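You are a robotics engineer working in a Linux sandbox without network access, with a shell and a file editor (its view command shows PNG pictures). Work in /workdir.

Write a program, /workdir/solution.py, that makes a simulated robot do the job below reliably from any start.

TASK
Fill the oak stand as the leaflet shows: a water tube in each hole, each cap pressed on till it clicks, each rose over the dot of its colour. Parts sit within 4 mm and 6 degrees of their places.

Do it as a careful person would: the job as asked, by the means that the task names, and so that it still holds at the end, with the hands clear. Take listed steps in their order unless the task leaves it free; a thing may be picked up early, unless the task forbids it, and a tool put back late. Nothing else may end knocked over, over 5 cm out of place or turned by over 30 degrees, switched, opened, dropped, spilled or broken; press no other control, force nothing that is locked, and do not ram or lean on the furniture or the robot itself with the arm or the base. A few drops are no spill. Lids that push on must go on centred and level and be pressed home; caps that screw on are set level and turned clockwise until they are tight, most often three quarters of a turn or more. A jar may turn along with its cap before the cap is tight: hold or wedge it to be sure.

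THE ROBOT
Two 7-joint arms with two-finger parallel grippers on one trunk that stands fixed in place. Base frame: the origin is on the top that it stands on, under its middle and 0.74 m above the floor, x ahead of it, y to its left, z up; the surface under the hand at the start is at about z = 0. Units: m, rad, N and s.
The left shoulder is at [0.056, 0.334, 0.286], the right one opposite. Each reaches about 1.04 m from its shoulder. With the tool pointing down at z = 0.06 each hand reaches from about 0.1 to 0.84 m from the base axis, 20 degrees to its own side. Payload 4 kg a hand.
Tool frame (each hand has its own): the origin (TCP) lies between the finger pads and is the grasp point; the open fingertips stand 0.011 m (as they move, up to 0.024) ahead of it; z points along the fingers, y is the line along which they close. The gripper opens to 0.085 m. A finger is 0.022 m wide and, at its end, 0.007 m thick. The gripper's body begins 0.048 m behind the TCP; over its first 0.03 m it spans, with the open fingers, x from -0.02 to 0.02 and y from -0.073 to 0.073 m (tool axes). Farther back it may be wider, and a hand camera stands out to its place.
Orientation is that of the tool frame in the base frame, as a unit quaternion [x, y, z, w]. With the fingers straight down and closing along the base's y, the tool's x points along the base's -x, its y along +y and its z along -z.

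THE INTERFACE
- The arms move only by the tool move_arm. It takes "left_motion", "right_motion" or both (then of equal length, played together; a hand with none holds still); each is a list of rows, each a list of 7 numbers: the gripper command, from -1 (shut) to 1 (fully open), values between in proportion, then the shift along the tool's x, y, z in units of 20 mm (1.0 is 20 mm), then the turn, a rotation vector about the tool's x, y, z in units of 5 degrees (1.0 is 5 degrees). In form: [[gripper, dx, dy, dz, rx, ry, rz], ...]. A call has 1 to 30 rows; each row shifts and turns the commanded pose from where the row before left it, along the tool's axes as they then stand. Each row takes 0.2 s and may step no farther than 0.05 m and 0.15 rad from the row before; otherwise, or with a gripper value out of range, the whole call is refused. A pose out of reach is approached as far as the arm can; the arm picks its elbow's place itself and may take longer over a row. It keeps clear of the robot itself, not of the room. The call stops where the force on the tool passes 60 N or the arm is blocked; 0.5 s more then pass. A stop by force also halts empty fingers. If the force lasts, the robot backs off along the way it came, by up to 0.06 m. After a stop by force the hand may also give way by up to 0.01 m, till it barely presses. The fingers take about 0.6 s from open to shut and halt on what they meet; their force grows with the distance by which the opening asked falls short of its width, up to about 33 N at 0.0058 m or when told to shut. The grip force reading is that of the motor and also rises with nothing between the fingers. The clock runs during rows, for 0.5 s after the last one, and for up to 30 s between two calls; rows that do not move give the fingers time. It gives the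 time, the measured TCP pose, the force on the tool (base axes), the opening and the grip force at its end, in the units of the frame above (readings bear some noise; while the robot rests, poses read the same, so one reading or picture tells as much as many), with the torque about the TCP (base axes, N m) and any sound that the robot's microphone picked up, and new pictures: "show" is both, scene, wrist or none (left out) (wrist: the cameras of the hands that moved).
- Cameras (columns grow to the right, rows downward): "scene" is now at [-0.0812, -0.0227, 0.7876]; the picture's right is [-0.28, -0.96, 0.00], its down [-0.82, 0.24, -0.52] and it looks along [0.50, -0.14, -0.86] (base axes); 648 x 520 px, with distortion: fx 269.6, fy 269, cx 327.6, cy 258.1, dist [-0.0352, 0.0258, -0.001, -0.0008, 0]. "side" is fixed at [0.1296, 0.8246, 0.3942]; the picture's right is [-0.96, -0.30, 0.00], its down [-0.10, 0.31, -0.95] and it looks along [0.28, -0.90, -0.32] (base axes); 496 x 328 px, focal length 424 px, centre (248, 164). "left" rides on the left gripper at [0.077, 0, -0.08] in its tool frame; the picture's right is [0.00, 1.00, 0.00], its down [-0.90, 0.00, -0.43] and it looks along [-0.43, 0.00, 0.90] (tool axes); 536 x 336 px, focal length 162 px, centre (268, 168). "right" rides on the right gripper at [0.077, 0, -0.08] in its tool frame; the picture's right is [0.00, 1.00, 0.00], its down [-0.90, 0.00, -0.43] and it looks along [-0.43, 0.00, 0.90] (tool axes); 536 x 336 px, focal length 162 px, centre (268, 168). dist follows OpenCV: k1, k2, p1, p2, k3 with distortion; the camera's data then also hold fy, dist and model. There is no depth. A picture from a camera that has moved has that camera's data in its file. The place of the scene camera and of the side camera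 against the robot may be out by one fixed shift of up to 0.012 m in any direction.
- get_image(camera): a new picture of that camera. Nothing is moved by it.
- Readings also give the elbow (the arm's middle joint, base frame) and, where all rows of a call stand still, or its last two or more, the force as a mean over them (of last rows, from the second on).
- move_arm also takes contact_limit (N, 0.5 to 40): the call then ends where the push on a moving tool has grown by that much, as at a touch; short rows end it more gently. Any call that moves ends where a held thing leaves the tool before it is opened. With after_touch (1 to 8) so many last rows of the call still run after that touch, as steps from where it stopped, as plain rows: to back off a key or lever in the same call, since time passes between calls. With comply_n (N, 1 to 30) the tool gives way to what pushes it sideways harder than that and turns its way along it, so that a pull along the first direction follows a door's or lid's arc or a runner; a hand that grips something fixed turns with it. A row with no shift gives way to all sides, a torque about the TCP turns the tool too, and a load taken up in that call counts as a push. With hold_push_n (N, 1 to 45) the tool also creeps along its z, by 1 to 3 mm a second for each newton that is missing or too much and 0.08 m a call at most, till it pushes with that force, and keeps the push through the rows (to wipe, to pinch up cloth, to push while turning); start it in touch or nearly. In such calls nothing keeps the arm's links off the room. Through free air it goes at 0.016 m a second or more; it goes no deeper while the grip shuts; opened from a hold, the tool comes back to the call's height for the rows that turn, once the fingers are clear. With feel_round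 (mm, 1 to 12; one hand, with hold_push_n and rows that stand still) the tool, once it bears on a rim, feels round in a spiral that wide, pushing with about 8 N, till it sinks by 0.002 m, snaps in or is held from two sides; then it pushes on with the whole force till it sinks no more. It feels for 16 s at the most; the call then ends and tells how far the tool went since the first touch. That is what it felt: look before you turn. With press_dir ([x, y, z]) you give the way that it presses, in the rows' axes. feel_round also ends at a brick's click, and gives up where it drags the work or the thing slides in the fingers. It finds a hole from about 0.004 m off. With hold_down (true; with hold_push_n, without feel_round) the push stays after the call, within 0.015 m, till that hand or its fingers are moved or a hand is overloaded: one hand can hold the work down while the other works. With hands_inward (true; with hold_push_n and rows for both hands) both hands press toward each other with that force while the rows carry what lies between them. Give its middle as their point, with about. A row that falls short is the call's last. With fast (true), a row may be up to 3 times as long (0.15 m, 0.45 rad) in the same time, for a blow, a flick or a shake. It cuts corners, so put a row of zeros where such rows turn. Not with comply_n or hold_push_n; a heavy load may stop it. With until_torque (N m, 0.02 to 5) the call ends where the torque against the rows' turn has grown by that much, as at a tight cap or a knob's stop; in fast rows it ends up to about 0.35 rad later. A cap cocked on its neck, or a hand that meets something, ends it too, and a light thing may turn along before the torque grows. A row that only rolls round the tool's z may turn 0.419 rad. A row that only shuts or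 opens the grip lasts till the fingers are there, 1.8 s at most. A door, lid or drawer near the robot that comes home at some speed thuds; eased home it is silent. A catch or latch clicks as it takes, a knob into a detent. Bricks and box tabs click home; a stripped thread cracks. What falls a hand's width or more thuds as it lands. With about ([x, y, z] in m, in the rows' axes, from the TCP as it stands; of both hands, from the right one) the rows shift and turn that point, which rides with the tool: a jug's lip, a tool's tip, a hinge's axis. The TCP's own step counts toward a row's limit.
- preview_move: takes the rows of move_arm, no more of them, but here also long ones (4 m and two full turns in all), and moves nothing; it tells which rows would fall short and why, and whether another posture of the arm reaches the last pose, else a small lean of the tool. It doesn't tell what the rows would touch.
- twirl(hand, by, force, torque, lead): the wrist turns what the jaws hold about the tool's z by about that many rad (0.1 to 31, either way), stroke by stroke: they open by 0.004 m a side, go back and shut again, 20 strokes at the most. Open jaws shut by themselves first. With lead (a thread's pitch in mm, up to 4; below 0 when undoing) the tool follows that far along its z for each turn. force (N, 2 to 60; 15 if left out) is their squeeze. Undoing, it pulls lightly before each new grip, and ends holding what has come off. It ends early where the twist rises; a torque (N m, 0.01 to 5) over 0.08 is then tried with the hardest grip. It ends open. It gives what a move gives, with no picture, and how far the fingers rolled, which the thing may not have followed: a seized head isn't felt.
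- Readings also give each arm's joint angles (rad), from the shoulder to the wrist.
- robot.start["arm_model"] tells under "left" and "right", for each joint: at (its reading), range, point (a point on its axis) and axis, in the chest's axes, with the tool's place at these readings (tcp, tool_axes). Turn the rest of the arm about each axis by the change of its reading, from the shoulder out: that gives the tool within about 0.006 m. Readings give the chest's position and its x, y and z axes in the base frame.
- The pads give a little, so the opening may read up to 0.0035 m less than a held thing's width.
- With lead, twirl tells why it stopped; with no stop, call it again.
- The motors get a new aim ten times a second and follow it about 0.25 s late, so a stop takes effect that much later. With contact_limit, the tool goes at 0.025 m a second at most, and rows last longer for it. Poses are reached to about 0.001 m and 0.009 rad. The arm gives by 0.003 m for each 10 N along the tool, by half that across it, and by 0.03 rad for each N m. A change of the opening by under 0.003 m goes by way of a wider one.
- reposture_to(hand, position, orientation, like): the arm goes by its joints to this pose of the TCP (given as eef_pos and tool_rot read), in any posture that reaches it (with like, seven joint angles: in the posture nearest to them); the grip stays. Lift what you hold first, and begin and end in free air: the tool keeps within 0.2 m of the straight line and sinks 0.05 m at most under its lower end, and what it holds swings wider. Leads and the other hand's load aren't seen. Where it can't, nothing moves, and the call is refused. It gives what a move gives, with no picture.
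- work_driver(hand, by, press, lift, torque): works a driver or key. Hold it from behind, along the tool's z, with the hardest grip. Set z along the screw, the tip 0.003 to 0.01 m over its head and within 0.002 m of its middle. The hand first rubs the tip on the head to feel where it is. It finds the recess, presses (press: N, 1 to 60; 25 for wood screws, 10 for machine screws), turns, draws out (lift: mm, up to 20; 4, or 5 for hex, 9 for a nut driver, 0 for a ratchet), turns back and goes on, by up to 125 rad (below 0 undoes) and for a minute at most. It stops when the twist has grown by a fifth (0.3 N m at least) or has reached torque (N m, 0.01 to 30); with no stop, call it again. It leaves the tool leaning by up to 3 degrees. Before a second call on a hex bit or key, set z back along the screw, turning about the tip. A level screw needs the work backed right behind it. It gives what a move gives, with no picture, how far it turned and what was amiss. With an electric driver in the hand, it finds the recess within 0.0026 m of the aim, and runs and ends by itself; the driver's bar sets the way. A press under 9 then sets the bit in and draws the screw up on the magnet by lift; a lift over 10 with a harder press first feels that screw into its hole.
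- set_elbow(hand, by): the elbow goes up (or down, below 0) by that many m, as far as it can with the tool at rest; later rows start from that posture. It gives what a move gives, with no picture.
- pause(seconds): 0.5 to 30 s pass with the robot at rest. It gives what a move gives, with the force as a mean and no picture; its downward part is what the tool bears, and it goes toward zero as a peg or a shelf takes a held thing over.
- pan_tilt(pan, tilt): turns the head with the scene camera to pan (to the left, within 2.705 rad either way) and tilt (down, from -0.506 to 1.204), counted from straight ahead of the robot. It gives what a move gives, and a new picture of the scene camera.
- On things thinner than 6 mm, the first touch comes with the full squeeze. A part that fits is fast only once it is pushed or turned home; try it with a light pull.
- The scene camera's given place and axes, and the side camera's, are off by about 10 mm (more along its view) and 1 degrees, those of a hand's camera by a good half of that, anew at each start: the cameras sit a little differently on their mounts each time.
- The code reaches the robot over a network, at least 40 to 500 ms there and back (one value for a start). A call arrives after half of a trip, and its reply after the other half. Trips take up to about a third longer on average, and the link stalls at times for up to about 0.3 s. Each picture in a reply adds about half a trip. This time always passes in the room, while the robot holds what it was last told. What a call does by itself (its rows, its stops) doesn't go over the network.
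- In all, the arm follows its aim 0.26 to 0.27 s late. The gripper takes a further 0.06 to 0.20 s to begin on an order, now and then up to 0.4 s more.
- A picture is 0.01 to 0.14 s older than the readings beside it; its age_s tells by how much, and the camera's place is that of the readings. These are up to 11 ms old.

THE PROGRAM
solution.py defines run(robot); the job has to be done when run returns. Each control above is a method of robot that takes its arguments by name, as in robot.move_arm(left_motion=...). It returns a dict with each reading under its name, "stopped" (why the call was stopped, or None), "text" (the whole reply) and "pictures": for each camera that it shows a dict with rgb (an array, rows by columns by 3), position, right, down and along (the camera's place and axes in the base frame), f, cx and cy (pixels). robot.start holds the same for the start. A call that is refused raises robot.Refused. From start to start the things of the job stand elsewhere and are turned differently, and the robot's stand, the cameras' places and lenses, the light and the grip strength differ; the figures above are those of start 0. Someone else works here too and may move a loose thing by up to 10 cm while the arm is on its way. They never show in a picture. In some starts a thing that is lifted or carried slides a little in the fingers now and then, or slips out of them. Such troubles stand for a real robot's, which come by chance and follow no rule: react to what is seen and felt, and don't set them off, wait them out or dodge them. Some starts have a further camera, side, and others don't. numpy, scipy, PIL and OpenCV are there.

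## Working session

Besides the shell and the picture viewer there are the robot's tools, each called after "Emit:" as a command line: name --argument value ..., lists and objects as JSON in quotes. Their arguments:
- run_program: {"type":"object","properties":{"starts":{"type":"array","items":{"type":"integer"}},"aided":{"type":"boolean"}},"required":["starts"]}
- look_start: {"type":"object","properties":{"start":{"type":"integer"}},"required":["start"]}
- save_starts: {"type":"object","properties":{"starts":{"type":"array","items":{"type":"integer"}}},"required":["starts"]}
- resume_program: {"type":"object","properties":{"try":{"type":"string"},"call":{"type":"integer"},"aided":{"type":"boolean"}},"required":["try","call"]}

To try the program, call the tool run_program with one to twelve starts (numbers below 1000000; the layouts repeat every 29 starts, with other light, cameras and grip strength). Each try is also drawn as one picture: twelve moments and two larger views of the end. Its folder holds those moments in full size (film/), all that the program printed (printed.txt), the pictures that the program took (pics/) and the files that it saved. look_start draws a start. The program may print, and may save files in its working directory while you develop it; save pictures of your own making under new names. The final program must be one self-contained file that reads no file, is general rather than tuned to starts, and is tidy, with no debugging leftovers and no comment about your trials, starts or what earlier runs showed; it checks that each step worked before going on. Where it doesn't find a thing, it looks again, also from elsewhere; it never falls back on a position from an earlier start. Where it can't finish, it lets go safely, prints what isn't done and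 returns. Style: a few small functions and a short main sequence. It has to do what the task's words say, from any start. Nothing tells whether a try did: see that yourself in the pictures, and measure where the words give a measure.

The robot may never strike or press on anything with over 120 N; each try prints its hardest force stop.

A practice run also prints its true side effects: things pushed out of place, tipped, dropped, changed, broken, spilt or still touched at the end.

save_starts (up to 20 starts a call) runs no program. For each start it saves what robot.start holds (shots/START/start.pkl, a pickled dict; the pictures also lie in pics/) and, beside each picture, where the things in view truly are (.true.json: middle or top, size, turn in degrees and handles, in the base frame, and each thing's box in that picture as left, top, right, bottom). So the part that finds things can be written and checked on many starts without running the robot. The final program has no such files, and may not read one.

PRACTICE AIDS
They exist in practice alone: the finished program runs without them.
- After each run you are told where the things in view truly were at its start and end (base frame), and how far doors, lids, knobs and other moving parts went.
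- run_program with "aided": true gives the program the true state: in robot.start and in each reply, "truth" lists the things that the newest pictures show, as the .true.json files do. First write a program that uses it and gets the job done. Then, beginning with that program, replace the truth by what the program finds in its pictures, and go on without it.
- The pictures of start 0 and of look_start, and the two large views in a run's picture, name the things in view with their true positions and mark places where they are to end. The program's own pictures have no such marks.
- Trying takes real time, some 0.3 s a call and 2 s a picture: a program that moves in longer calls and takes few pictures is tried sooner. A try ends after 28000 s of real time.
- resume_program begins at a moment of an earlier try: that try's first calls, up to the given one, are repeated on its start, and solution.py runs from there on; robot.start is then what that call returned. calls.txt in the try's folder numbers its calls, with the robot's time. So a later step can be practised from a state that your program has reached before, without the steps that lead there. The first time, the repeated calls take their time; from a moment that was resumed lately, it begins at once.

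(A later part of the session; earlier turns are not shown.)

```bash
cd /workdir; sed -n 330,700p main.py
```

```text
        score = sum(likeness(some, turns, feet, [view], tolerance)[0] * len(some) for view, some in seen if len(some))
        best = x[np.argsort(0.06 * norm(x / np.maximum(spread, 1e-6), axis=1) ** 2 - score)[:60]]
        mean, width = best.mean(0), 1.3 * best.std(0)
    return mean


def measure(kind, guess, views, slack, pivot, shown=(-1, 1)):
    """A part's pose, allowed slack about the point of its axis at pivot, and how well each view bears it out."""
    start, shape = guess @ pose(Z * pivot), lathe(kind.profile) - Z * pivot
    marks = kind.marks[kind.marks[:, 2] > shown[0]] - [0, 0, pivot, 0, 0]
    rough = search(marks, start, views, slack)
    tries = [(rough, (4, 3, 2, 2)), (rough * (kind is ROSE), (7, 4, 3, 2, 2))]
    found, shares = max((fit(shape, start, views, slack, np.subtract(shown, pivot), first, reaches=reaches)
                         for first, reaches in tries), key=lambda result: result[1].sum())
    return found @ pose(-Z * pivot), shares


# ---------------------------------------------------------------- finding things

def spot_stand(view, near=None):
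    """The top of the stand, from its row of five dark holes in wood, and how well that fits."""
    step, yaws = 0.002, np.arange(-30, 31)
    grid = ground(STAND[2], step)
    light = np.log(view.at(view.light, grid) + 10)
    radius = np.hypot(*np.mgrid[-12:13, -12:13]) * step
    disc, ring = radius < 0.007, (radius > 0.014) & (radius < 0.022)

    def mean(image, kernel):
        return cv2.filter2D(np.nan_to_num(image.astype(float)), -1, kernel / kernel.sum())

    holes = np.clip(mean(light, ring) - mean(light, disc), 0, 0.8) * (mean(woodiness(view, grid) > 0.1, ring) > 0.9)
    holes = cv2.dilate(holes, np.ones((3, 3))) + 0.3 * holes
    totals = np.array([sum(np.roll(holes, np.rint(k * PITCH / step * heading(yaw + 90)[:2]).astype(int), (0, 1))
                           for k in range(-2, 3)) for yaw in yaws])
    if near is not None:
        totals *= norm(grid - near[:3, 3], axis=-1) < PITCH / 2
    k, i, j = np.unravel_index(totals.argmax(), totals.shape)
    return pose(grid[i, j], Z * np.radians(yaws[k])), totals.max()


def woodiness(view, grid):
    return np.clip(view.at(view.wood / (view.light + 10), grid), 0, 0.3)


def brightness(view, grid):
    light = np.log(view.at(view.light, grid) + 5)
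    return np.clip(light - np.nanmedian(light[grid[..., 0] < 0.45]), -0.6, 0.6)


def darkness(view, grid):
    dark = np.clip(-brightness(view, grid), 0, 1) * (woodiness(view, grid) < 0.1)
    return np.where(view.at(view.inset, grid) > -1, np.nan, dark * (grid[..., 0] > 0.08))


def spot_box(views, feature, z, size, yaws, open_back=False):
    """The place of the rectangle at height z that stands out most from its border in a feature."""
    step = 0.004
    grid = ground(z, step)
    maps = np.array([np.where(view.project(grid)[..., 1] < FINGER_ROW, feature(view, grid), np.nan) for view in views])
    picture = np.nansum(maps, axis=0) / np.maximum(np.isfinite(maps).sum(0), 1)
    offsets = np.dstack(np.mgrid[-65:66, -65:66]) * step
    scores = []
    for yaw in yaws:
        x, y = offsets @ heading(yaw)[:2], offsets @ heading(yaw + 90)[:2]
        over_x, over_y = abs(x) - size[0] / 2, abs(y) - size[1] / 2
        inside = (over_x < 0) & (over_y < 0)
        borders = [(over_y < 0) & (over_x > 0) & (over_x < 0.02) & ~(open_back & (x > 0)),
                   (over_x < 0) & (over_y > 0) & (over_y < 0.04)]
        scores.append(cv2.filter2D(picture, -1, inside / inside.sum() - sum(b / b.sum() for b in borders) / 2))
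    k, i, j = np.unravel_index(np.argmax(scores), np.shape(scores))
    return pose(grid[i, j] * [1, 1, 0], Z * np.radians(yaws[k]))


def spot_furniture(views):
    """Boxes round the tube block, the stem rest and the leaflet, which leans back from its lower edge."""
    block = spot_box(views, darkness, 0.03, (0.12, 0.16), range(-90, 90, 5))
    rest = spot_box(views, woodiness, 0.006, (0.175, 0.376), range(-90, 90, 3))
    edge = spot_box(views, brightness, 0, (0.02, 0.42), range(-30, 31, 2), True) @ pose(-X * 0.012)
    return [(block, (0.11, 0.156, 0.06)), (rest, (0.18, 0.38, 0.018)),
            (edge @ pose(turn=Y * np.radians(22)) @ pose([0.05, 0, 0.14]), (0.1, 0.43, 0.3))]


def spot_parts(kind, lies, views, count, vain):
    """Rough poses of up to so many parts of a kind, the likeliest first; their pixels are claimed."""
    poses, scores = [], []
    for height, lean, covered in lies:
        marks = kind.marks[kind.marks[:, 2] > covered] - [*kind.marks[0, :3], 0, 0]
        cells = ground(height, 0.0025).reshape(-1, 3)
        cells = cells[likeness(marks[:1], np.eye(3)[None], cells, views).max(0) > 0.7]
        for yaw in range(0, 360, 4 if lean else 360):
            turn = pose(turn=Z * np.radians(yaw)) @ pose(turn=Y * np.radians(lean))
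            score = likeness(marks, turn[None, :3, :3], cells, views)
            good = score.max(0) > 0.85
            poses += [(cell, turn) for cell in cells[good]]
            scores.append(np.clip(score[:, good] - 0.6, 0, 1) ** 2 * (1 - height))
    cells, scores, parts = np.reshape([cell for cell, _ in poses], (-1, 3)), np.hstack(scores), []
    for spot in vain:
        scores[:, norm((cells - spot)[:, :2], axis=1) < 0.02] *= 0.4
    while poses and len(parts) < count:
        scores *= [view.at(view.unclaimed, cells) > 0.5 for view in views]
        totals = np.sort(scores, axis=0)[-4:].sum(0) * (scores.max(0) > 0.055 * 0.4 ** len(vain))
        if totals.max() == 0:
            break
        cell, turn = poses[totals.argmax()]
        parts.append(pose(cell) @ turn @ pose(-kind.marks[0, :3]))
        claim(kind, parts[-1], views)
        scores[:, norm((cells - cell)[:, :2], axis=1) < 0.016] = 0
    return parts


def claim(kind, part, views):
    for view in views:
        view.claim(put(part, lathe([(radius * 1.5, z) for radius, z in kind.bulk])))


def blossom_hue(rose, views):
    """The colour of a rose's head in the view where it is nearest and clear of the fingers."""
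    head = put(rose, Z * 0.17 + corners(0.012))
    views = [view for view in views if np.isfinite(view.colour(head)).all()]
    best = min(views, default=None, key=lambda view: norm(view.pose[:3, 3] - head.mean(0))
               + (view.colour(head).max() < 80) + (view.project(head)[:, 1].max() > FINGER_ROW) / 4)
    return np.full(3, np.inf) if best is None else hue(best.colour(head))


def dot_hue(hole, views):
    """The colour of the dot on the stand's side under a hole, in the view where it stands out most."""
    dot = hole @ pose([-STAND[0] / 2, 0, 0.018])
    disc, strip = put(dot, corners([0, 0.008, 0.006])), put(dot, corners([0, 0.048, 0.006]))

    def clearness(view):
        height = norm(np.diff(view.project(put(dot, [-0.012 * Z, 0.012 * Z])), axis=0))
        facing = put(inv(dot), view.pose[:3, 3])[0] < 0
        return np.nan_to_num((view.colour(disc).max() - view.colour(strip).max()) * min(height, 6) * facing)

    return hue(max(views, key=clearness).colour(disc))


# ---------------------------------------------------------------- arms

class Arm:
    """One arm: its readings, its room to move and its moves."""

    def __init__(self, cell, side):
        self.cell, self.side, self.sign = cell, side, 1 if side == 'left' else -1
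        self.opening, self.load, self.taken_at = 0.085, [], None  # load: the (kind, pose in the hand) of what it holds
        self.camera = Camera(cell.reply['pictures'][side], self.pose)
        self.shoulder = np.add(cell.reply['chest position'], cell.reply['arm_model'][side]['point'][1])
        self.home = hand_pose([0.35, self.sign * 0.47, 0.35], 180)

    def read(self, name):
        return self.cell.reply[f'{self.side}_{name}']

    @property
    def pose(self):
        return pose(self.read('eef_pos'), Rotation.from_quat(self.read('tool_rot')).as_rotvec())

    @property
    def other(self):
        return self.cell.right if self.side == 'left' else self.cell.left

    def rows(self, path):
        steps = [inv(A) @ B for A, B in zip([self.pose] + path, path)]
        return [[self.opening / 0.0425 - 1, *(S[:3, 3] / 0.02).tolist(), *(np.degrees(turn_of(S)) / 5).tolist()]
                for S in steps]

    def follow(self, path, **options):
        """Plays the path; False if it ended early."""
        rows = self.rows(path)
        for i in range(0, len(rows), 30):
            self.cell.reply = reply = self.cell.robot.move_arm(**{self.side + '_motion': rows[i:i + 30]}, **options)
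            self.cell.clicked |= 'snap' in reply['text']
            if reply['stopped'] or 'out of reach' in reply['text']:
                return False
        return True

    def go(self, goal, step=0.02, **options):
        return self.follow(between(self.pose, goal, step), **options)

    def shift(self, by, step=0.02, **options):
        return self.go(pose(by) @ self.pose, step, **options)

    def settle(self, point, target):
        """Corrects the tool's place until its point is on the target."""
        for _ in range(3):
            if norm(target - put(self.pose, point)) > 0.0007:
                self.shift(target - put(self.pose, point))

    def set_opening(self, width):
        self.opening = float(width)
        self.follow([self.pose] * 2)

    def look(self, screens=()):
        self.follow([self.pose], show='wrist')
        screens = [*screens, *self.boxes(), *self.other.boxes()]
        return View(self.cell.reply['pictures'][self.side], self.camera, self.pose, screens)

    def boxes(self):
        """The fingers, their links and the palm."""
        half, tip = self.read('opening') / 2, fingertip(self.read('opening'))
        parts = [([0, side * (half + 0.005), tip - 0.025], (0.023, 0.01, 0.052)) for side in (-1, 1)]
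        parts += [([0, side * (half + 0.02), -0.04], (0.04, 0.03, 0.05)) for side in (-1, 1)]
        return [(self.pose @ pose(middle), size) for middle, size in parts + [(-0.12 * Z, (0.07, 0.1, 0.14))]]

    def clearance(self, poses, opening=None, alone=False):
        """For each pose, the gap between the hand with its load and everything known."""
        spheres = hand_spheres(self.opening if opening is None else opening)
        other = self.other
        boxes = self.cell.boxes() + [(pose(other.shoulder + 0.15 * Z), (0.125, 0.125, 0.5))]
        if not alone:
            spheres = np.vstack([spheres] + [load_spheres(*load) for load in self.load])
            boxes += [(other.pose @ pose([0.015, 0, -0.17]), (0.17, 0.14, 0.38))]
            boxes += [box_round(kind, other.pose @ hold) for kind, hold in other.load]
        return (box_distance(boxes, np.array([put(T, spheres[:, :3]) for T in poses])) - spheres[:, 3]).min(1)

    def comfort(self, poses):
        """For each pose, how far the wrist is inside the shell that it can reach, and from its sharpest bend."""
        line = np.array([put(T, -0.31 * Z) for T in poses]) - self.shoulder
        span, along = norm(line, axis=1), unit(line)
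        elbow = 0.421 * np.cos(np.arccos(np.clip((span ** 2 + 0.0786) / (0.842 * span), -1, 1)) - [[0], [np.pi / 2]])
        forearm = unit(line - (elbow[0] * along.T + elbow[1] * unit(Z - along * along[:, 2:]).T).T)
        bend = np.degrees(np.arccos(np.clip((forearm * np.array(poses)[:, :3, 2]).sum(1), -1, 1)))
        return np.min([span - 0.25, 0.72 - span, (125 - bend) * 0.002], axis=0)

    def strain(self, poses):
        """For each pose, a cost for being near the end of the arm's reach or near the other arm's shoulder."""
        apart = norm([(put(T, -0.2 * Z) - self.other.shoulder)[:2] for T in poses], axis=1)
        return np.maximum(0.05 - self.comfort(poses), 0) * 30 + np.maximum(0.22 - apart, 0) * 50

    def last_joint(self, goal):
        """About where the last joint would stand at the goal after rolling the short way, in degrees."""
        turned = [bearing(put(T, -0.31 * Z) - self.shoulder) for T in (self.pose, goal)]
        roll = np.degrees(swing_and_roll(self.pose, goal)[1]) + wrap(turned[1] - turned[0])
        return np.degrees(self.read('joint angles')[6]) + self.sign * roll

    def can_follow(self, path):
        every = (len(path) - 1) // 30 + 1
        try:
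            reply = self.cell.robot.preview_move(**{self.side + '_motion': self.rows(path[::-every][::-1])})
        except self.cell.robot.Refused:
            return False
        return 'every row is in reach' in reply['text']

    def route(self, goal, then=()):
        """The lowest free path up, across and down to the goal from which the poses in then can be reached."""
        start, previews, joint = self.pose, 0, abs(self.last_joint(goal))
        margin = min(0.012, *self.clearance([start, goal]) - 0.002)
        onward = [T for A, B in zip([goal, *then], then) for T in between(A, B)]
        lowest = max(min(start[2, 3], goal[2, 3]), 0.13)
        heights = [lowest] + [h for h in (0.17, 0.22, 0.3, 0.38) if h > lowest + 0.02]
        rounds = [joint > 180] + [joint <= 180] * int(abs(joint - 180) < 35)
        for height, long_way in product(heights, rounds):
            ways_up = [[pose(way * max(height - T[2, 3], 0) / way[2]) @ T for way in (Z, -T[:3, 2]) if way[2] > 0.45]
                       for T in (start, goal)]
            paths = (between(start, A) + between(A, B, long_way=long_way, bow=bow) + between(B, goal)
                     for bow, A, B in product((0, 0.06, 0.14), *ways_up))
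            path = next((p for p in paths if self.comfort(p).min() > -0.03 and self.clearance(p).min() > margin), None)
            if path and self.can_follow(path + onward):
                return path
            previews += bool(path)
            if previews == 3:
                break

    def visit(self, goals, gap=0.012, then=()):
        """Goes to the first of the goals that is clear and can be reached."""
        for k in np.flatnonzero((self.comfort(goals) > 0) & (self.clearance(goals) > gap))[:16] if len(goals) else ():
            path = self.route(goals[k], then)
            if path:
                return self.follow(path)
        return False

    def park(self):
        """Takes the hand out of the way, high at its own side, and untwists the arm."""
        easy = np.array([-0.65, 0.2, -0.3, 1.65, 0.05, 1.3, 0.3])
        if not self.go_home():
            self.other.go_home()
            if not self.go_home():
                self.shift(Z * max(self.home[2, 3] - self.pose[2, 3], 0), 0.04)
        if abs(self.read('joint angles') - easy).max() > 0.7 and self.pose[2, 3] > 0.3:
            try:
                self.cell.reply = self.cell.robot.reposture_to(
                    hand=self.side, position=self.home[:3, 3].tolist(), like=easy.tolist(),
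                    orientation=Rotation.from_matrix(self.home[:3, :3]).as_quat().tolist())
            except self.cell.robot.Refused:
                pass

    def go_home(self):
        return norm(self.pose[:3, 3] - self.home[:3, 3]) < 0.01 or self.visit([self.home])


def fingertip(opening):
    return 0.024 - 0.013 * (opening / 0.085) ** 2


def hand_spheres(opening):
    """The hand, its camera and the wrist as spheres (x, y, z, radius) in the tool frame."""
    w, tip = opening / 2, fingertip(opening)
    finger = [(x, w + 0.004, tip - z, 0.005) for x in (-0.007, 0.007) for z in (0.005, 0.018)]
    finger += [(0, w + 0.007, tip - 0.034, 0.012), (0, w + 0.017, tip - 0.051, 0.014)]
    finger += [(0, w / 2 + 0.034, -0.054, 0.015), (0, w / 5 + 0.047, -0.074, 0.015), (0, w / 2 + 0.008, -0.055, 0.02)]
    trunk = [(0, 0, -z, 0.045) for z in (0.11, 0.15, 0.19, 0.23, 0.27, 0.32)]
    trunk += [(0.077, 0, -0.085, 0.022), (0.055, 0, -0.11, 0.025), (-0.055, 0, -0.17, 0.035)]
    return np.vstack([finger, np.multiply(finger, [1, -1, 1, 1]), trunk])


# ---------------------------------------------------------------- the workplace

class Cell:
    """The robot and what is known about the things in front of it."""

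    def __init__(self, robot):
        self.robot, self.reply = robot, robot.start
        self.arms = self.left, self.right = Arm(self, 'left'), Arm(self, 'right')
        picture = robot.start['pictures']['scene']
        self.stand, _ = spot_stand(View(picture, Camera(picture)))
        self.dots, self.furniture = [], []
        self.strength = 33.  # of the hardest grip
        self.loose = []  # (kind, pose, hue) of the parts that lie about
        self.filled = [0] * 5  # how many of the steps are done at each hole
        self.clicked = False  # whether a click was heard since the last part was taken up
        self.attempt, self.tried, self.vain = 0, [], []  # the setbacks in a row, their grips and their empty spots

    def seat(self, kind, hole):
        """Where a part belongs; the holes count from the left."""
        return self.stand @ pose([0, (2 - hole) * PITCH, kind.seat - HOLE_DEPTH])

    def placed(self):
        return [(kind, self.seat(kind, hole)) for hole, count in enumerate(self.filled) for kind in STEPS[:count]]

    def far_corner(self):
        """The corner of the table that a potted plant takes up."""
        return self.stand @ pose([0.4, -0.58, 0.05]), (0.14, 0.17, 0.22)

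    def screens(self):
        """What may hide a loose part: the stand, the parts in it and the tube block."""
        parts = [box_round(kind, part, 0.008 * (kind is ROSE)) for kind, part in self.placed()]
        return [(self.stand @ pose(-Z * STAND[2] / 2), STAND)] + parts + self.furniture[:1]

    def boxes(self):
        table, wall = (pose(-Z / 2), (4, 4, 1)), (pose(self.stand[:3, 3] + X * 0.99), (1, 4, 4))
        robot = [(pose(Z * 0.04), (0.095, 0.095, 0.08)), (pose([-0.04, 0, 0.095]), (0.21, 0.056, 0.045)),
                 (pose(Z * 0.11, -Y * 0.26) @ pose(Z * 0.35), (0.05, 0.05, 0.7))]
        robot += [(pose(arm.shoulder * [1, 1, 0.5]), (0.085, 0.085, 0.4)) for arm in self.arms]
        loose = [box_round(kind, part) for kind, part, _ in self.loose]
        return [table, wall, self.far_corner()] + robot + self.screens() + self.furniture[1:] + loose


def overviews(cell):
    """Pictures of the whole table from both hands."""
    views, closer = [], (0, 0.04, -0.04)[cell.attempt % 3]
    for arm in cell.arms:
        arm.other.park()
        for ahead, aside, height, yaw, tilt in ((0.14, 0.42, 0.25, 70, 20), (0.24, 0.22, 0.3, 25, 0),
                                                (0.03, 0.1, 0.24, 0, 25)):
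            if arm.visit([hand_pose([cell.stand[0, 3] + ahead + more, arm.sign * (aside + closer), height],
                                    arm.sign * yaw, tilt) for more in (0, 0.04, 0.08)]):
                views.append(arm.look())
    return views


def stand_views(cell):
    """Pictures of the stand from all round, from both hands; the first ones show its dots."""
    views = []
    for arm in cell.arms[::-1]:
        arm.other.park()
        for yaw, height, ahead, asides in ((0, 0.125, -0.03, (0.13, 0.1, 0.07)), (90, 0.13, 0, (0.04, -0.04, -0.1)),
                                           (180, 0.2, -0.02, (0.04, -0.04)), (180, 0.125, 0.02, (0.04, -0.04)),
                                           (270, 0.13, 0, (0.04, -0.04, -0.1))):
            if arm.visit([hand_pose([cell.stand[0, 3] + ahead, arm.sign * aside + (yaw > 0) * cell.stand[1, 3], height],
                                    arm.sign * yaw, tilt) for tilt in (0, -15, 15) for aside in asides]):
                views.append(arm.look())
        if watch(arm, cell.stand[:3, 3] + arm.sign * PITCH * Y, [arm.sign * 45], 40):
```

```bash
cd /workdir; sed -n 700,1000p main.py
```

```text
        if watch(arm, cell.stand[:3, 3] + arm.sign * PITCH * Y, [arm.sign * 45], 40):
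            views.append(arm.look())
    return views


def take_stock(cell, views):
    """Notes the furniture and the loose parts that the views show."""
    cell.furniture, cell.loose = spot_furniture(views), []
    for view in views:
        view.unclaimed[:] = 1
        view.claim(put(cell.furniture[-1][0], corners([0, 0.42, 0.28]) - 0.05 * X + 0.012 * Z))
        view.claim(put(cell.far_corner()[0], corners([0.07, 0.12, 0.17])))
    for kind, part in cell.placed():
        claim(kind, part, views)
    for kind in (TUBE, ROSE, CAP):
        missing = sum(count <= STEPS.index(kind) for count in cell.filled)
        lies, vain = kind.lies[:None if cell.attempt else 1], [spot for of, spot in cell.vain if of is kind]
        cell.loose += [(kind, part, blossom_hue(part, views) if kind is ROSE else None)
                       for part in spot_parts(kind, lies, views, missing, vain)]


def get_bearings(cell):
    """Finds the stand, the errors of the hands' cameras, the dots' colours and the loose things."""
    wide = overviews(cell)
    cell.stand, _ = max((spot_stand(view, cell.stand) for view in wide), key=lambda found: found[1])
    take_stock(cell, wide)
    views = wide + stand_views(cell)
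    cell.stand, shares = fit(corners(STAND) - Z * STAND[2] / 2, cell.stand, views, (0.02, 0.02, 0, 0, 0, 0.1),
                             (-1e-4, 1), channel='wood', reaches=(12, 8, 5, 3, 2, 2), contrast=12,
                             cameras=[arm.camera for arm in cell.arms])
    if np.median(shares) < 0.5:
        raise Setback('the stand was not found')
    cell.dots = np.array([dot_hue(cell.seat(TUBE, hole), views) for hole in range(5)])
    take_stock(cell, wide)


# ---------------------------------------------------------------- picking up

def grip_pose(kind, part, roll, tilt):
    """The hand round the part, with the fingertips just above what it lies on."""
    hand = part @ hand_pose(Z * kind.grip, roll, tilt) @ pose(-Z * kind.depth)
    tips = put(hand, corners([0.022, kind.opening, 0]) + 0.023 * Z)[:, 2].min()
    return pose(Z * max(put(part, lathe(kind.bulk))[:, 2].min() + 0.003 - tips, 0)) @ hand


def places(arm, kind, hole, hold):
    """(cost, pose over the hole, pose when seated) for each way round that the hand can set the part in."""
    yaws = np.radians(range(0, 360, 5 if kind is ROSE else 15))
    seats = [arm.cell.seat(kind, hole) @ pose(turn=Z * yaw) @ inv(hold) for yaw in yaws]
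    rise = kind.entry - kind.seat + HOVER
    overs = [pose(Z * rise) @ T for T in seats]
    gap = np.minimum(*(arm.clearance(poses, kind.opening + LEEWAY, True) for poses in (seats, overs)))
    ease, strain = np.minimum(arm.comfort(seats), arm.comfort(overs)), np.maximum(arm.strain(seats), arm.strain(overs))
    wanted = heading(-45 if kind is ROSE else 180)
    options = [(angle((T @ arm.camera.mount)[:2, 3] - (T @ hold)[:2, 3], wanted[:2]) / 90
                + max(0.02 - gap[k], 0) * 100 + strain[k], overs[k], T)
               for k, T in enumerate(seats) if gap[k] > 0 and ease[k] > 0]
    return sorted(options, key=lambda option: option[0])


def grips(cell, kind, part, hole):
    """(arm, roll, tilt) for each way to take the part; those from which it is best set in come first."""
    options = []
    for arm, tilt in product(cell.arms, kind.tilts):
        onward = places(arm, kind, hole, inv(hand_pose(Z * kind.grip, 0, tilt) @ pose(-Z * kind.depth)))
        rolls = range(0, 360, 15 if part[2, 2] > 0.7 else 5)
        hands = [grip_pose(kind, part, roll, tilt) for roll in rolls]
        gap, ease, strain = arm.clearance(hands, kind.opening, True), arm.comfort(hands), arm.strain(hands)
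        for k, hand in enumerate(hands):
            if gap[k] > 0 and ease[k] > 0 and abs(hand[2, 1]) < 0.2 and hand[2, 2] < -0.45:
                twist = angle(hand[:2, 0], (hand[:3, 3] - arm.shoulder)[:2])
                cost = (angle(hand[:3, 2], -Z) / 20 + max(twist - 135, 0) / 30 + angle(hand[:3, 0], -X) / 300
                        + abs(hand[2, 1]) * 3 + max(0.015 - box_gap(arm, kind, hand), 0) * 200 + strain[k])
                cost += sum(0.5 * (arm is old_arm) + 0.5 * (tilt == old_tilt) + (abs(wrap(rolls[k] - old_roll)) < 20)
                            for old_arm, old_roll, old_tilt in cell.tried[1:])
                options.append((cost + (onward[0][0] if onward else 20), arm, rolls[k], tilt))
    return [option[1:] for option in sorted(options, key=lambda option: option[0])]


def box_gap(arm, kind, hand):
    """The gap between the hand and the things beside it, leaving out what the part lies on."""
    spheres = hand_spheres(kind.opening)
    lowest = (put(hand, spheres[:, :3])[:, 2] - spheres[:, 3]).min()
    boxes = [(T, size) for T, size in arm.cell.boxes() if put(T, corners(size))[:, 2].max() > lowest + 0.004]
    return (box_distance(boxes, put(hand, spheres[:, :3])) - spheres[:, 3]).min()


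def on_its_side(cap, views):
    """(pose, shares) for each way round that the cap could lie on its side at its spot, marked down a little."""
    centre, shape = middle(CAP, cap) + 0.0055 * Z, lathe(CAP.profile) - Z * CAP.grip
    fits = (fit(shape, axis_pose(centre, heading(yaw)), views, (0.0005, 0.004, 0.004, 0.3, 0, 0))
            for yaw in range(0, 180, 30))
    return [(T @ pose(-Z * CAP.grip), shares - 0.1) for T, shares in fits]


def look_again(cell, kind, part, views):
    """The pose of a loose part from one or two close views; a Setback if it is not there."""
    on_rest = kind is ROSE and abs(angle(part[:3, 2], Z) - kind.lies[0][1]) < 1 and cell.attempt < 2
    deep = angle(*(views[k].pose[:3, 3] - middle(kind, part) for k in (0, -1))) > 15 and not on_rest
    if part[2, 2] > 0.7:
        slack, covered = (0.005, 0.005, 0.0015 * deep, 0, 0, 0), kind.lies[0][2]
    else:
        slack, covered = (0.004 * deep, 0.005, 0.008, 0.06, 0.04 * deep, 0), -1
    results = [measure(kind, part, views, slack, kind.marks[0, 2], (covered, 0.095))]
    if kind is CAP and len(views) == 1:
        results += on_its_side(results[0][0], views)
    found, shares = max(results, key=lambda result: result[1].sum())
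    in_stand = box_distance([box_round(*item, 0.002) for item in cell.placed()], middle(kind, found)) < 0
    if shares[-1] < 0.3 or shares.mean() < 0.55 or in_stand:
        cell.vain.append((kind, put(part, kind.marks[0, :3])))
        raise Setback(f'the {kind.name} is not where it was seen')
    return found


def hollowness(view, face, inner, solid):
    """How much darker the ring of this radius on an end face is than the solid points (in the face's frame)."""
    return view.colour(put(face, solid))[1] / view.colour(put(face, lathe([(inner, 0)])))[1]


def is_upright(cap, views):
    """A cap's top has a narrow hole, its underside a wide and dark one."""
    top, ring = cap @ pose(Z * 0.013), lathe([(0.0103, 0)])
    view = max(views[::-1], key=lambda view: view.sees(put(top, ring)).all())
    return cap[2, 2] > 0.7 and hollowness(view, top, 0.0068, ring) < 1.5


def end_hollowness(cell, tube):
    """Looks into the upper end of a lying tube; a middling value if no hand can."""
    for arm in sorted(cell.arms, key=lambda arm: -arm.sign * tube[1, 3]):
        arm.other.park()
        if watch(arm, put(tube, Z * TUBE.grip), [bearing(tube[:3, 2])], 40, 35):
            view = arm.look(cell.screens())
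            end = look_again(cell, TUBE, tube, [view]) @ pose(Z * 0.08)
            return hollowness(view, end, 0.004, np.outer(np.arange(-0.06, -0.02, 0.005), Z))
    return 3.5


def open_end_up(cell, tube):
    """The pose of a lying tube with z towards its open end, which is the darker one."""
    ways = tube, end_for_end(TUBE, tube)
    hollows = [end_hollowness(cell, way) for way in ways]
    if max(hollows) < 1.2 * min(hollows):
        raise Cramped(TUBE, tube)
    return ways[np.argmax(hollows)]


def lookouts(arm, kind, part, hand):
    """Poses near the grip from which the hand's camera sees the part, a cap best from straight above."""
    centre = middle(kind, part)
    over = pose((centre - put(part, Z * kind.grip)) * [1, 1, 0] + 0.1 * Z) @ hand
    poses = [over @ pose([-back, aside, 0]) for back in (0, 0.05) for aside in (0.035, -0.035, 0)]
    if kind.name == 'cap':
        poses[:0] = [hand_pose(centre + Z * height, bearing(-hand[:3, 0]) + turn) @ pose(-X * 0.07)
                     for turn in (0, 45, -45, 90, -90) for height in (0.12, 0.16)]
    poses.append(pose(0.05 * Z) @ hand)
    return [T for T in poses if not hidden(arm.cell.screens(), (T @ arm.camera.mount)[:3, 3], centre)]


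def approach(cell, kind, part, hole):
    """Brings a hand over the part to look at it; gives the arm and the roll and tilt of its grip."""
    for arm, roll, tilt in grips(cell, kind, part, hole)[:20]:
        arm.other.park()
        hand = grip_pose(kind, part, roll, tilt)
        if arm.visit(lookouts(arm, kind, part, hand), 0.005, [pose(Z * 0.035) @ hand, hand]):
            cell.tried.append((arm, roll, tilt))
            return arm, roll, tilt
    raise Cramped(kind, part)


def close_on(arm, kind, hole):
    """Grips hard, but a rose's head only in one stroke to a little under its width, which goes with its colour."""
    cell = arm.cell
    if kind is not ROSE:
        arm.set_opening(0)
        cell.strength = arm.read('grip_force') if holding(arm, kind) else cell.strength
        return
    width = HEAD_WIDTHS[min(HEAD_WIDTHS, key=lambda colour: norm(cell.dots[hole] - colour))]
    for less in (0, 0.0015, 0.003):
        arm.set_opening(kind.opening)
        arm.set_opening(width - less - 0.0058 * ROSE_SQUEEZE / cell.strength)
        if arm.read('grip_force') > ROSE_SQUEEZE / 2:
            break


def holding(arm, kind):
    least = 0.015 if kind is ROSE else 2 * kind.bulk[0][0] - 0.005
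    return arm.read('opening') > least and arm.read('grip_force') > 1.5


def pick(cell, kind, part, hole):
    """Takes up the part; gives the arm and the part's pose in its hand."""
    if kind is TUBE and part[2, 2] < 0.7:
        part = open_end_up(cell, part)
    arm, roll, tilt = approach(cell, kind, part, hole)
    views = [arm.look(cell.screens())]
    seen = look_again(cell, kind, part, views)
    if angle(seen[:3, 2], part[:3, 2]) < 45:
        arm.opening = kind.opening
        if not arm.visit([pose(Z * rise) @ grip_pose(kind, seen, roll, tilt) for rise in (0.035, 0.06)], -0.003):
            raise Cramped(kind, seen)
        view = arm.look(cell.screens())
        if view.sees(middle(kind, seen)):
            views.append(view)
            seen = look_again(cell, kind, seen, views)
    if kind is CAP and not is_upright(seen, views):
        turn_cap(cell, seen, hole)
        raise Setback('the cap had to be turned')
    return arm, lift(arm, kind, hole, seen, grip_pose(kind, seen, roll, tilt))


def lift(arm, kind, hole, part, hand):
    """Goes down to the grip, closes and lifts; gives the part's pose in the hand."""
    arm.go(pose(Z * 0.03) @ hand)
    if not arm.shift(Z * (hand[2, 3] - arm.pose[2, 3]), 0.005, contact_limit=4):
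        blocked = arm.pose[2, 3] - hand[2, 3] > 0.005
        arm.shift(Z * (0.05 if blocked else 0.002))
        if blocked:
            raise Cramped(kind, part)
    close_on(arm, kind, hole)
    hold = inv(arm.pose) @ part
    hold[1, 3] -= put(hold, Z * kind.grip)[1]
    if not holding(arm, kind):
        arm.set_opening(kind.opening)
    arm.load, arm.taken_at, arm.cell.clicked = [(kind, hold)], arm.pose, False
    arm.shift(Z * 0.06, 0.012)
    if not holding(arm, kind):
        raise Setback(f'the {kind.name} did not come up')
    return hold


def turn_cap(cell, cap, hole):
    """Turns a cap that is on its side by a quarter turn, and one that is upside down by two."""
    arm, _ = pick(cell, ASKEW_CAP, cap, hole)
    tipped = lay_aside(arm, -np.copysign(np.pi / 2, arm.pose[2, 0]))
    if cap[2, 2] > 0.7:
        centre = middle(CAP, tipped) * [1, 1, 0] + 0.012 * Z
        turn_cap(cell, axis_pose(centre, -tipped[:3, 2] * [1, 1, 0]) @ pose(-Z * CAP.grip), hole)


def rake(cell, kind, part):
    """Draws a lying part into the open under the tips of the shut fingers, a rose by its head."""
    centre = put(part, Z * kind.grip) if kind is ROSE else middle(kind, part)
    ways = np.array([heading(a) for a in range(0, 360, 15)])
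    way = ways[sum(box_distance(cell.boxes()[1:], centre + far * ways) for far in (0.015, 0.03, 0.05)).argmax()]
    top = centre * [1, 1, 0] + Z * (put(part, lathe(kind.bulk))[:, 2].max() + fingertip(0))
    hands = np.array([hand_pose(top + way * off, bearing(way) + turn, tilt) for off in (0, 0.006, 0.012)
                      for tilt in (0, -20, 20) for turn in (0, 180, 90, -90)])
    for arm in sorted(cell.arms, key=lambda arm: -arm.sign * centre[1]):
        arm.other.park()
        arm.opening = 0.
        if arm.visit(pose(Z * 0.03) @ hands[arm.clearance(hands) > -0.002], -0.002):
            if not arm.shift(-Z * 0.038, 0.004, contact_limit=3):
                arm.shift(way * 0.05, 0.005, hold_push_n=4)
            arm.shift(Z * 0.05)
            break


def lay_aside(arm, tip=0.):
    """Sets the load down on a free spot, tipped by so much from how it was taken; gives its pose there."""
    (kind, hold), lows = arm.load[0], []
    arm.other.park()
    spots = ground(0, 0.03).reshape(-1, 3)
    spots = sorted(spots[box_distance(arm.cell.boxes()[1:], spots) > 0.055], key=lambda spot: norm(spot - 0.35 * X))
    for spot, yaw in product(spots[:24], np.radians(range(0, 360, 30))):
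        hand = pose(turn=Z * yaw) @ pose(turn=turn_of(arm.taken_at)) @ pose(turn=Y * tip)
        body = put(hand @ hold, lathe(kind.bulk))
        lows.append(pose(spot - [*body.mean(0)[:2], body[:, 2].min()]) @ hand)
    arm.visit(pose(Z * 0.04) @ np.array(lows)[arm.clearance(pose(Z * 0.015) @ lows) > 0.006])
    arm.shift(-Z * arm.pose[2, 3], 0.005, contact_limit=3)
    arm.set_opening(kind.opening)
    arm.load, part = [], arm.pose @ hold
    arm.shift(Z * 0.06)
    return part


# ---------------------------------------------------------------- setting in

def load_spheres(kind, hold):
    radius, z = np.transpose(kind.bulk)
    stations = np.linspace(radius[0], z[-1] - min(radius[-1], z[-1] / 2), 9)
    return np.column_stack([put(hold, stations[:, None] * Z), np.interp(stations, z, radius)])


def watch(arm, point, sides, elevation=25, leeway=75):
    """Brings the hand's camera to see the point from about one of these sides; False if there is no such place."""
    boxes, options = arm.cell.boxes(), []
    for side, distance in product(range(0, 360, 15), (0.16, 0.19, 0.23, 0.27)):
        eye = point + distance * (heading(side) * np.cos(np.radians(elevation)) + Z * np.sin(np.radians(elevation)))
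        off = abs(wrap(np.subtract(sides, side))).min()
        cost = off / 20 + distance * 15 + max(-arm.sign * heading(side)[1], 0) * 3
        if off < leeway and not hidden(boxes, eye, point + 0.04 * unit(eye - point)):
            for tilt, roll in product((30, 45, 60), (-np.pi / 2, np.pi / 2)):
                goal = hand_pose(eye, side, tilt) @ pose(turn=Z * roll) @ pose(-arm.camera.mount[:3, 3])
                options.append((cost + tilt / 60 + max(0.06 - arm.comfort([goal])[0], 0) * 30, goal))
    return arm.visit([goal for _, goal in sorted(options, key=lambda option: option[0])], 0.015)


def carry(arm, kind, hole, hold):
    """Brings the part over its hole."""
    paths = (arm.route(over, [seated]) for _, over, seated in places(arm, kind, hole, hold)[:12])
    path = next((path for path in paths if path), None)
```

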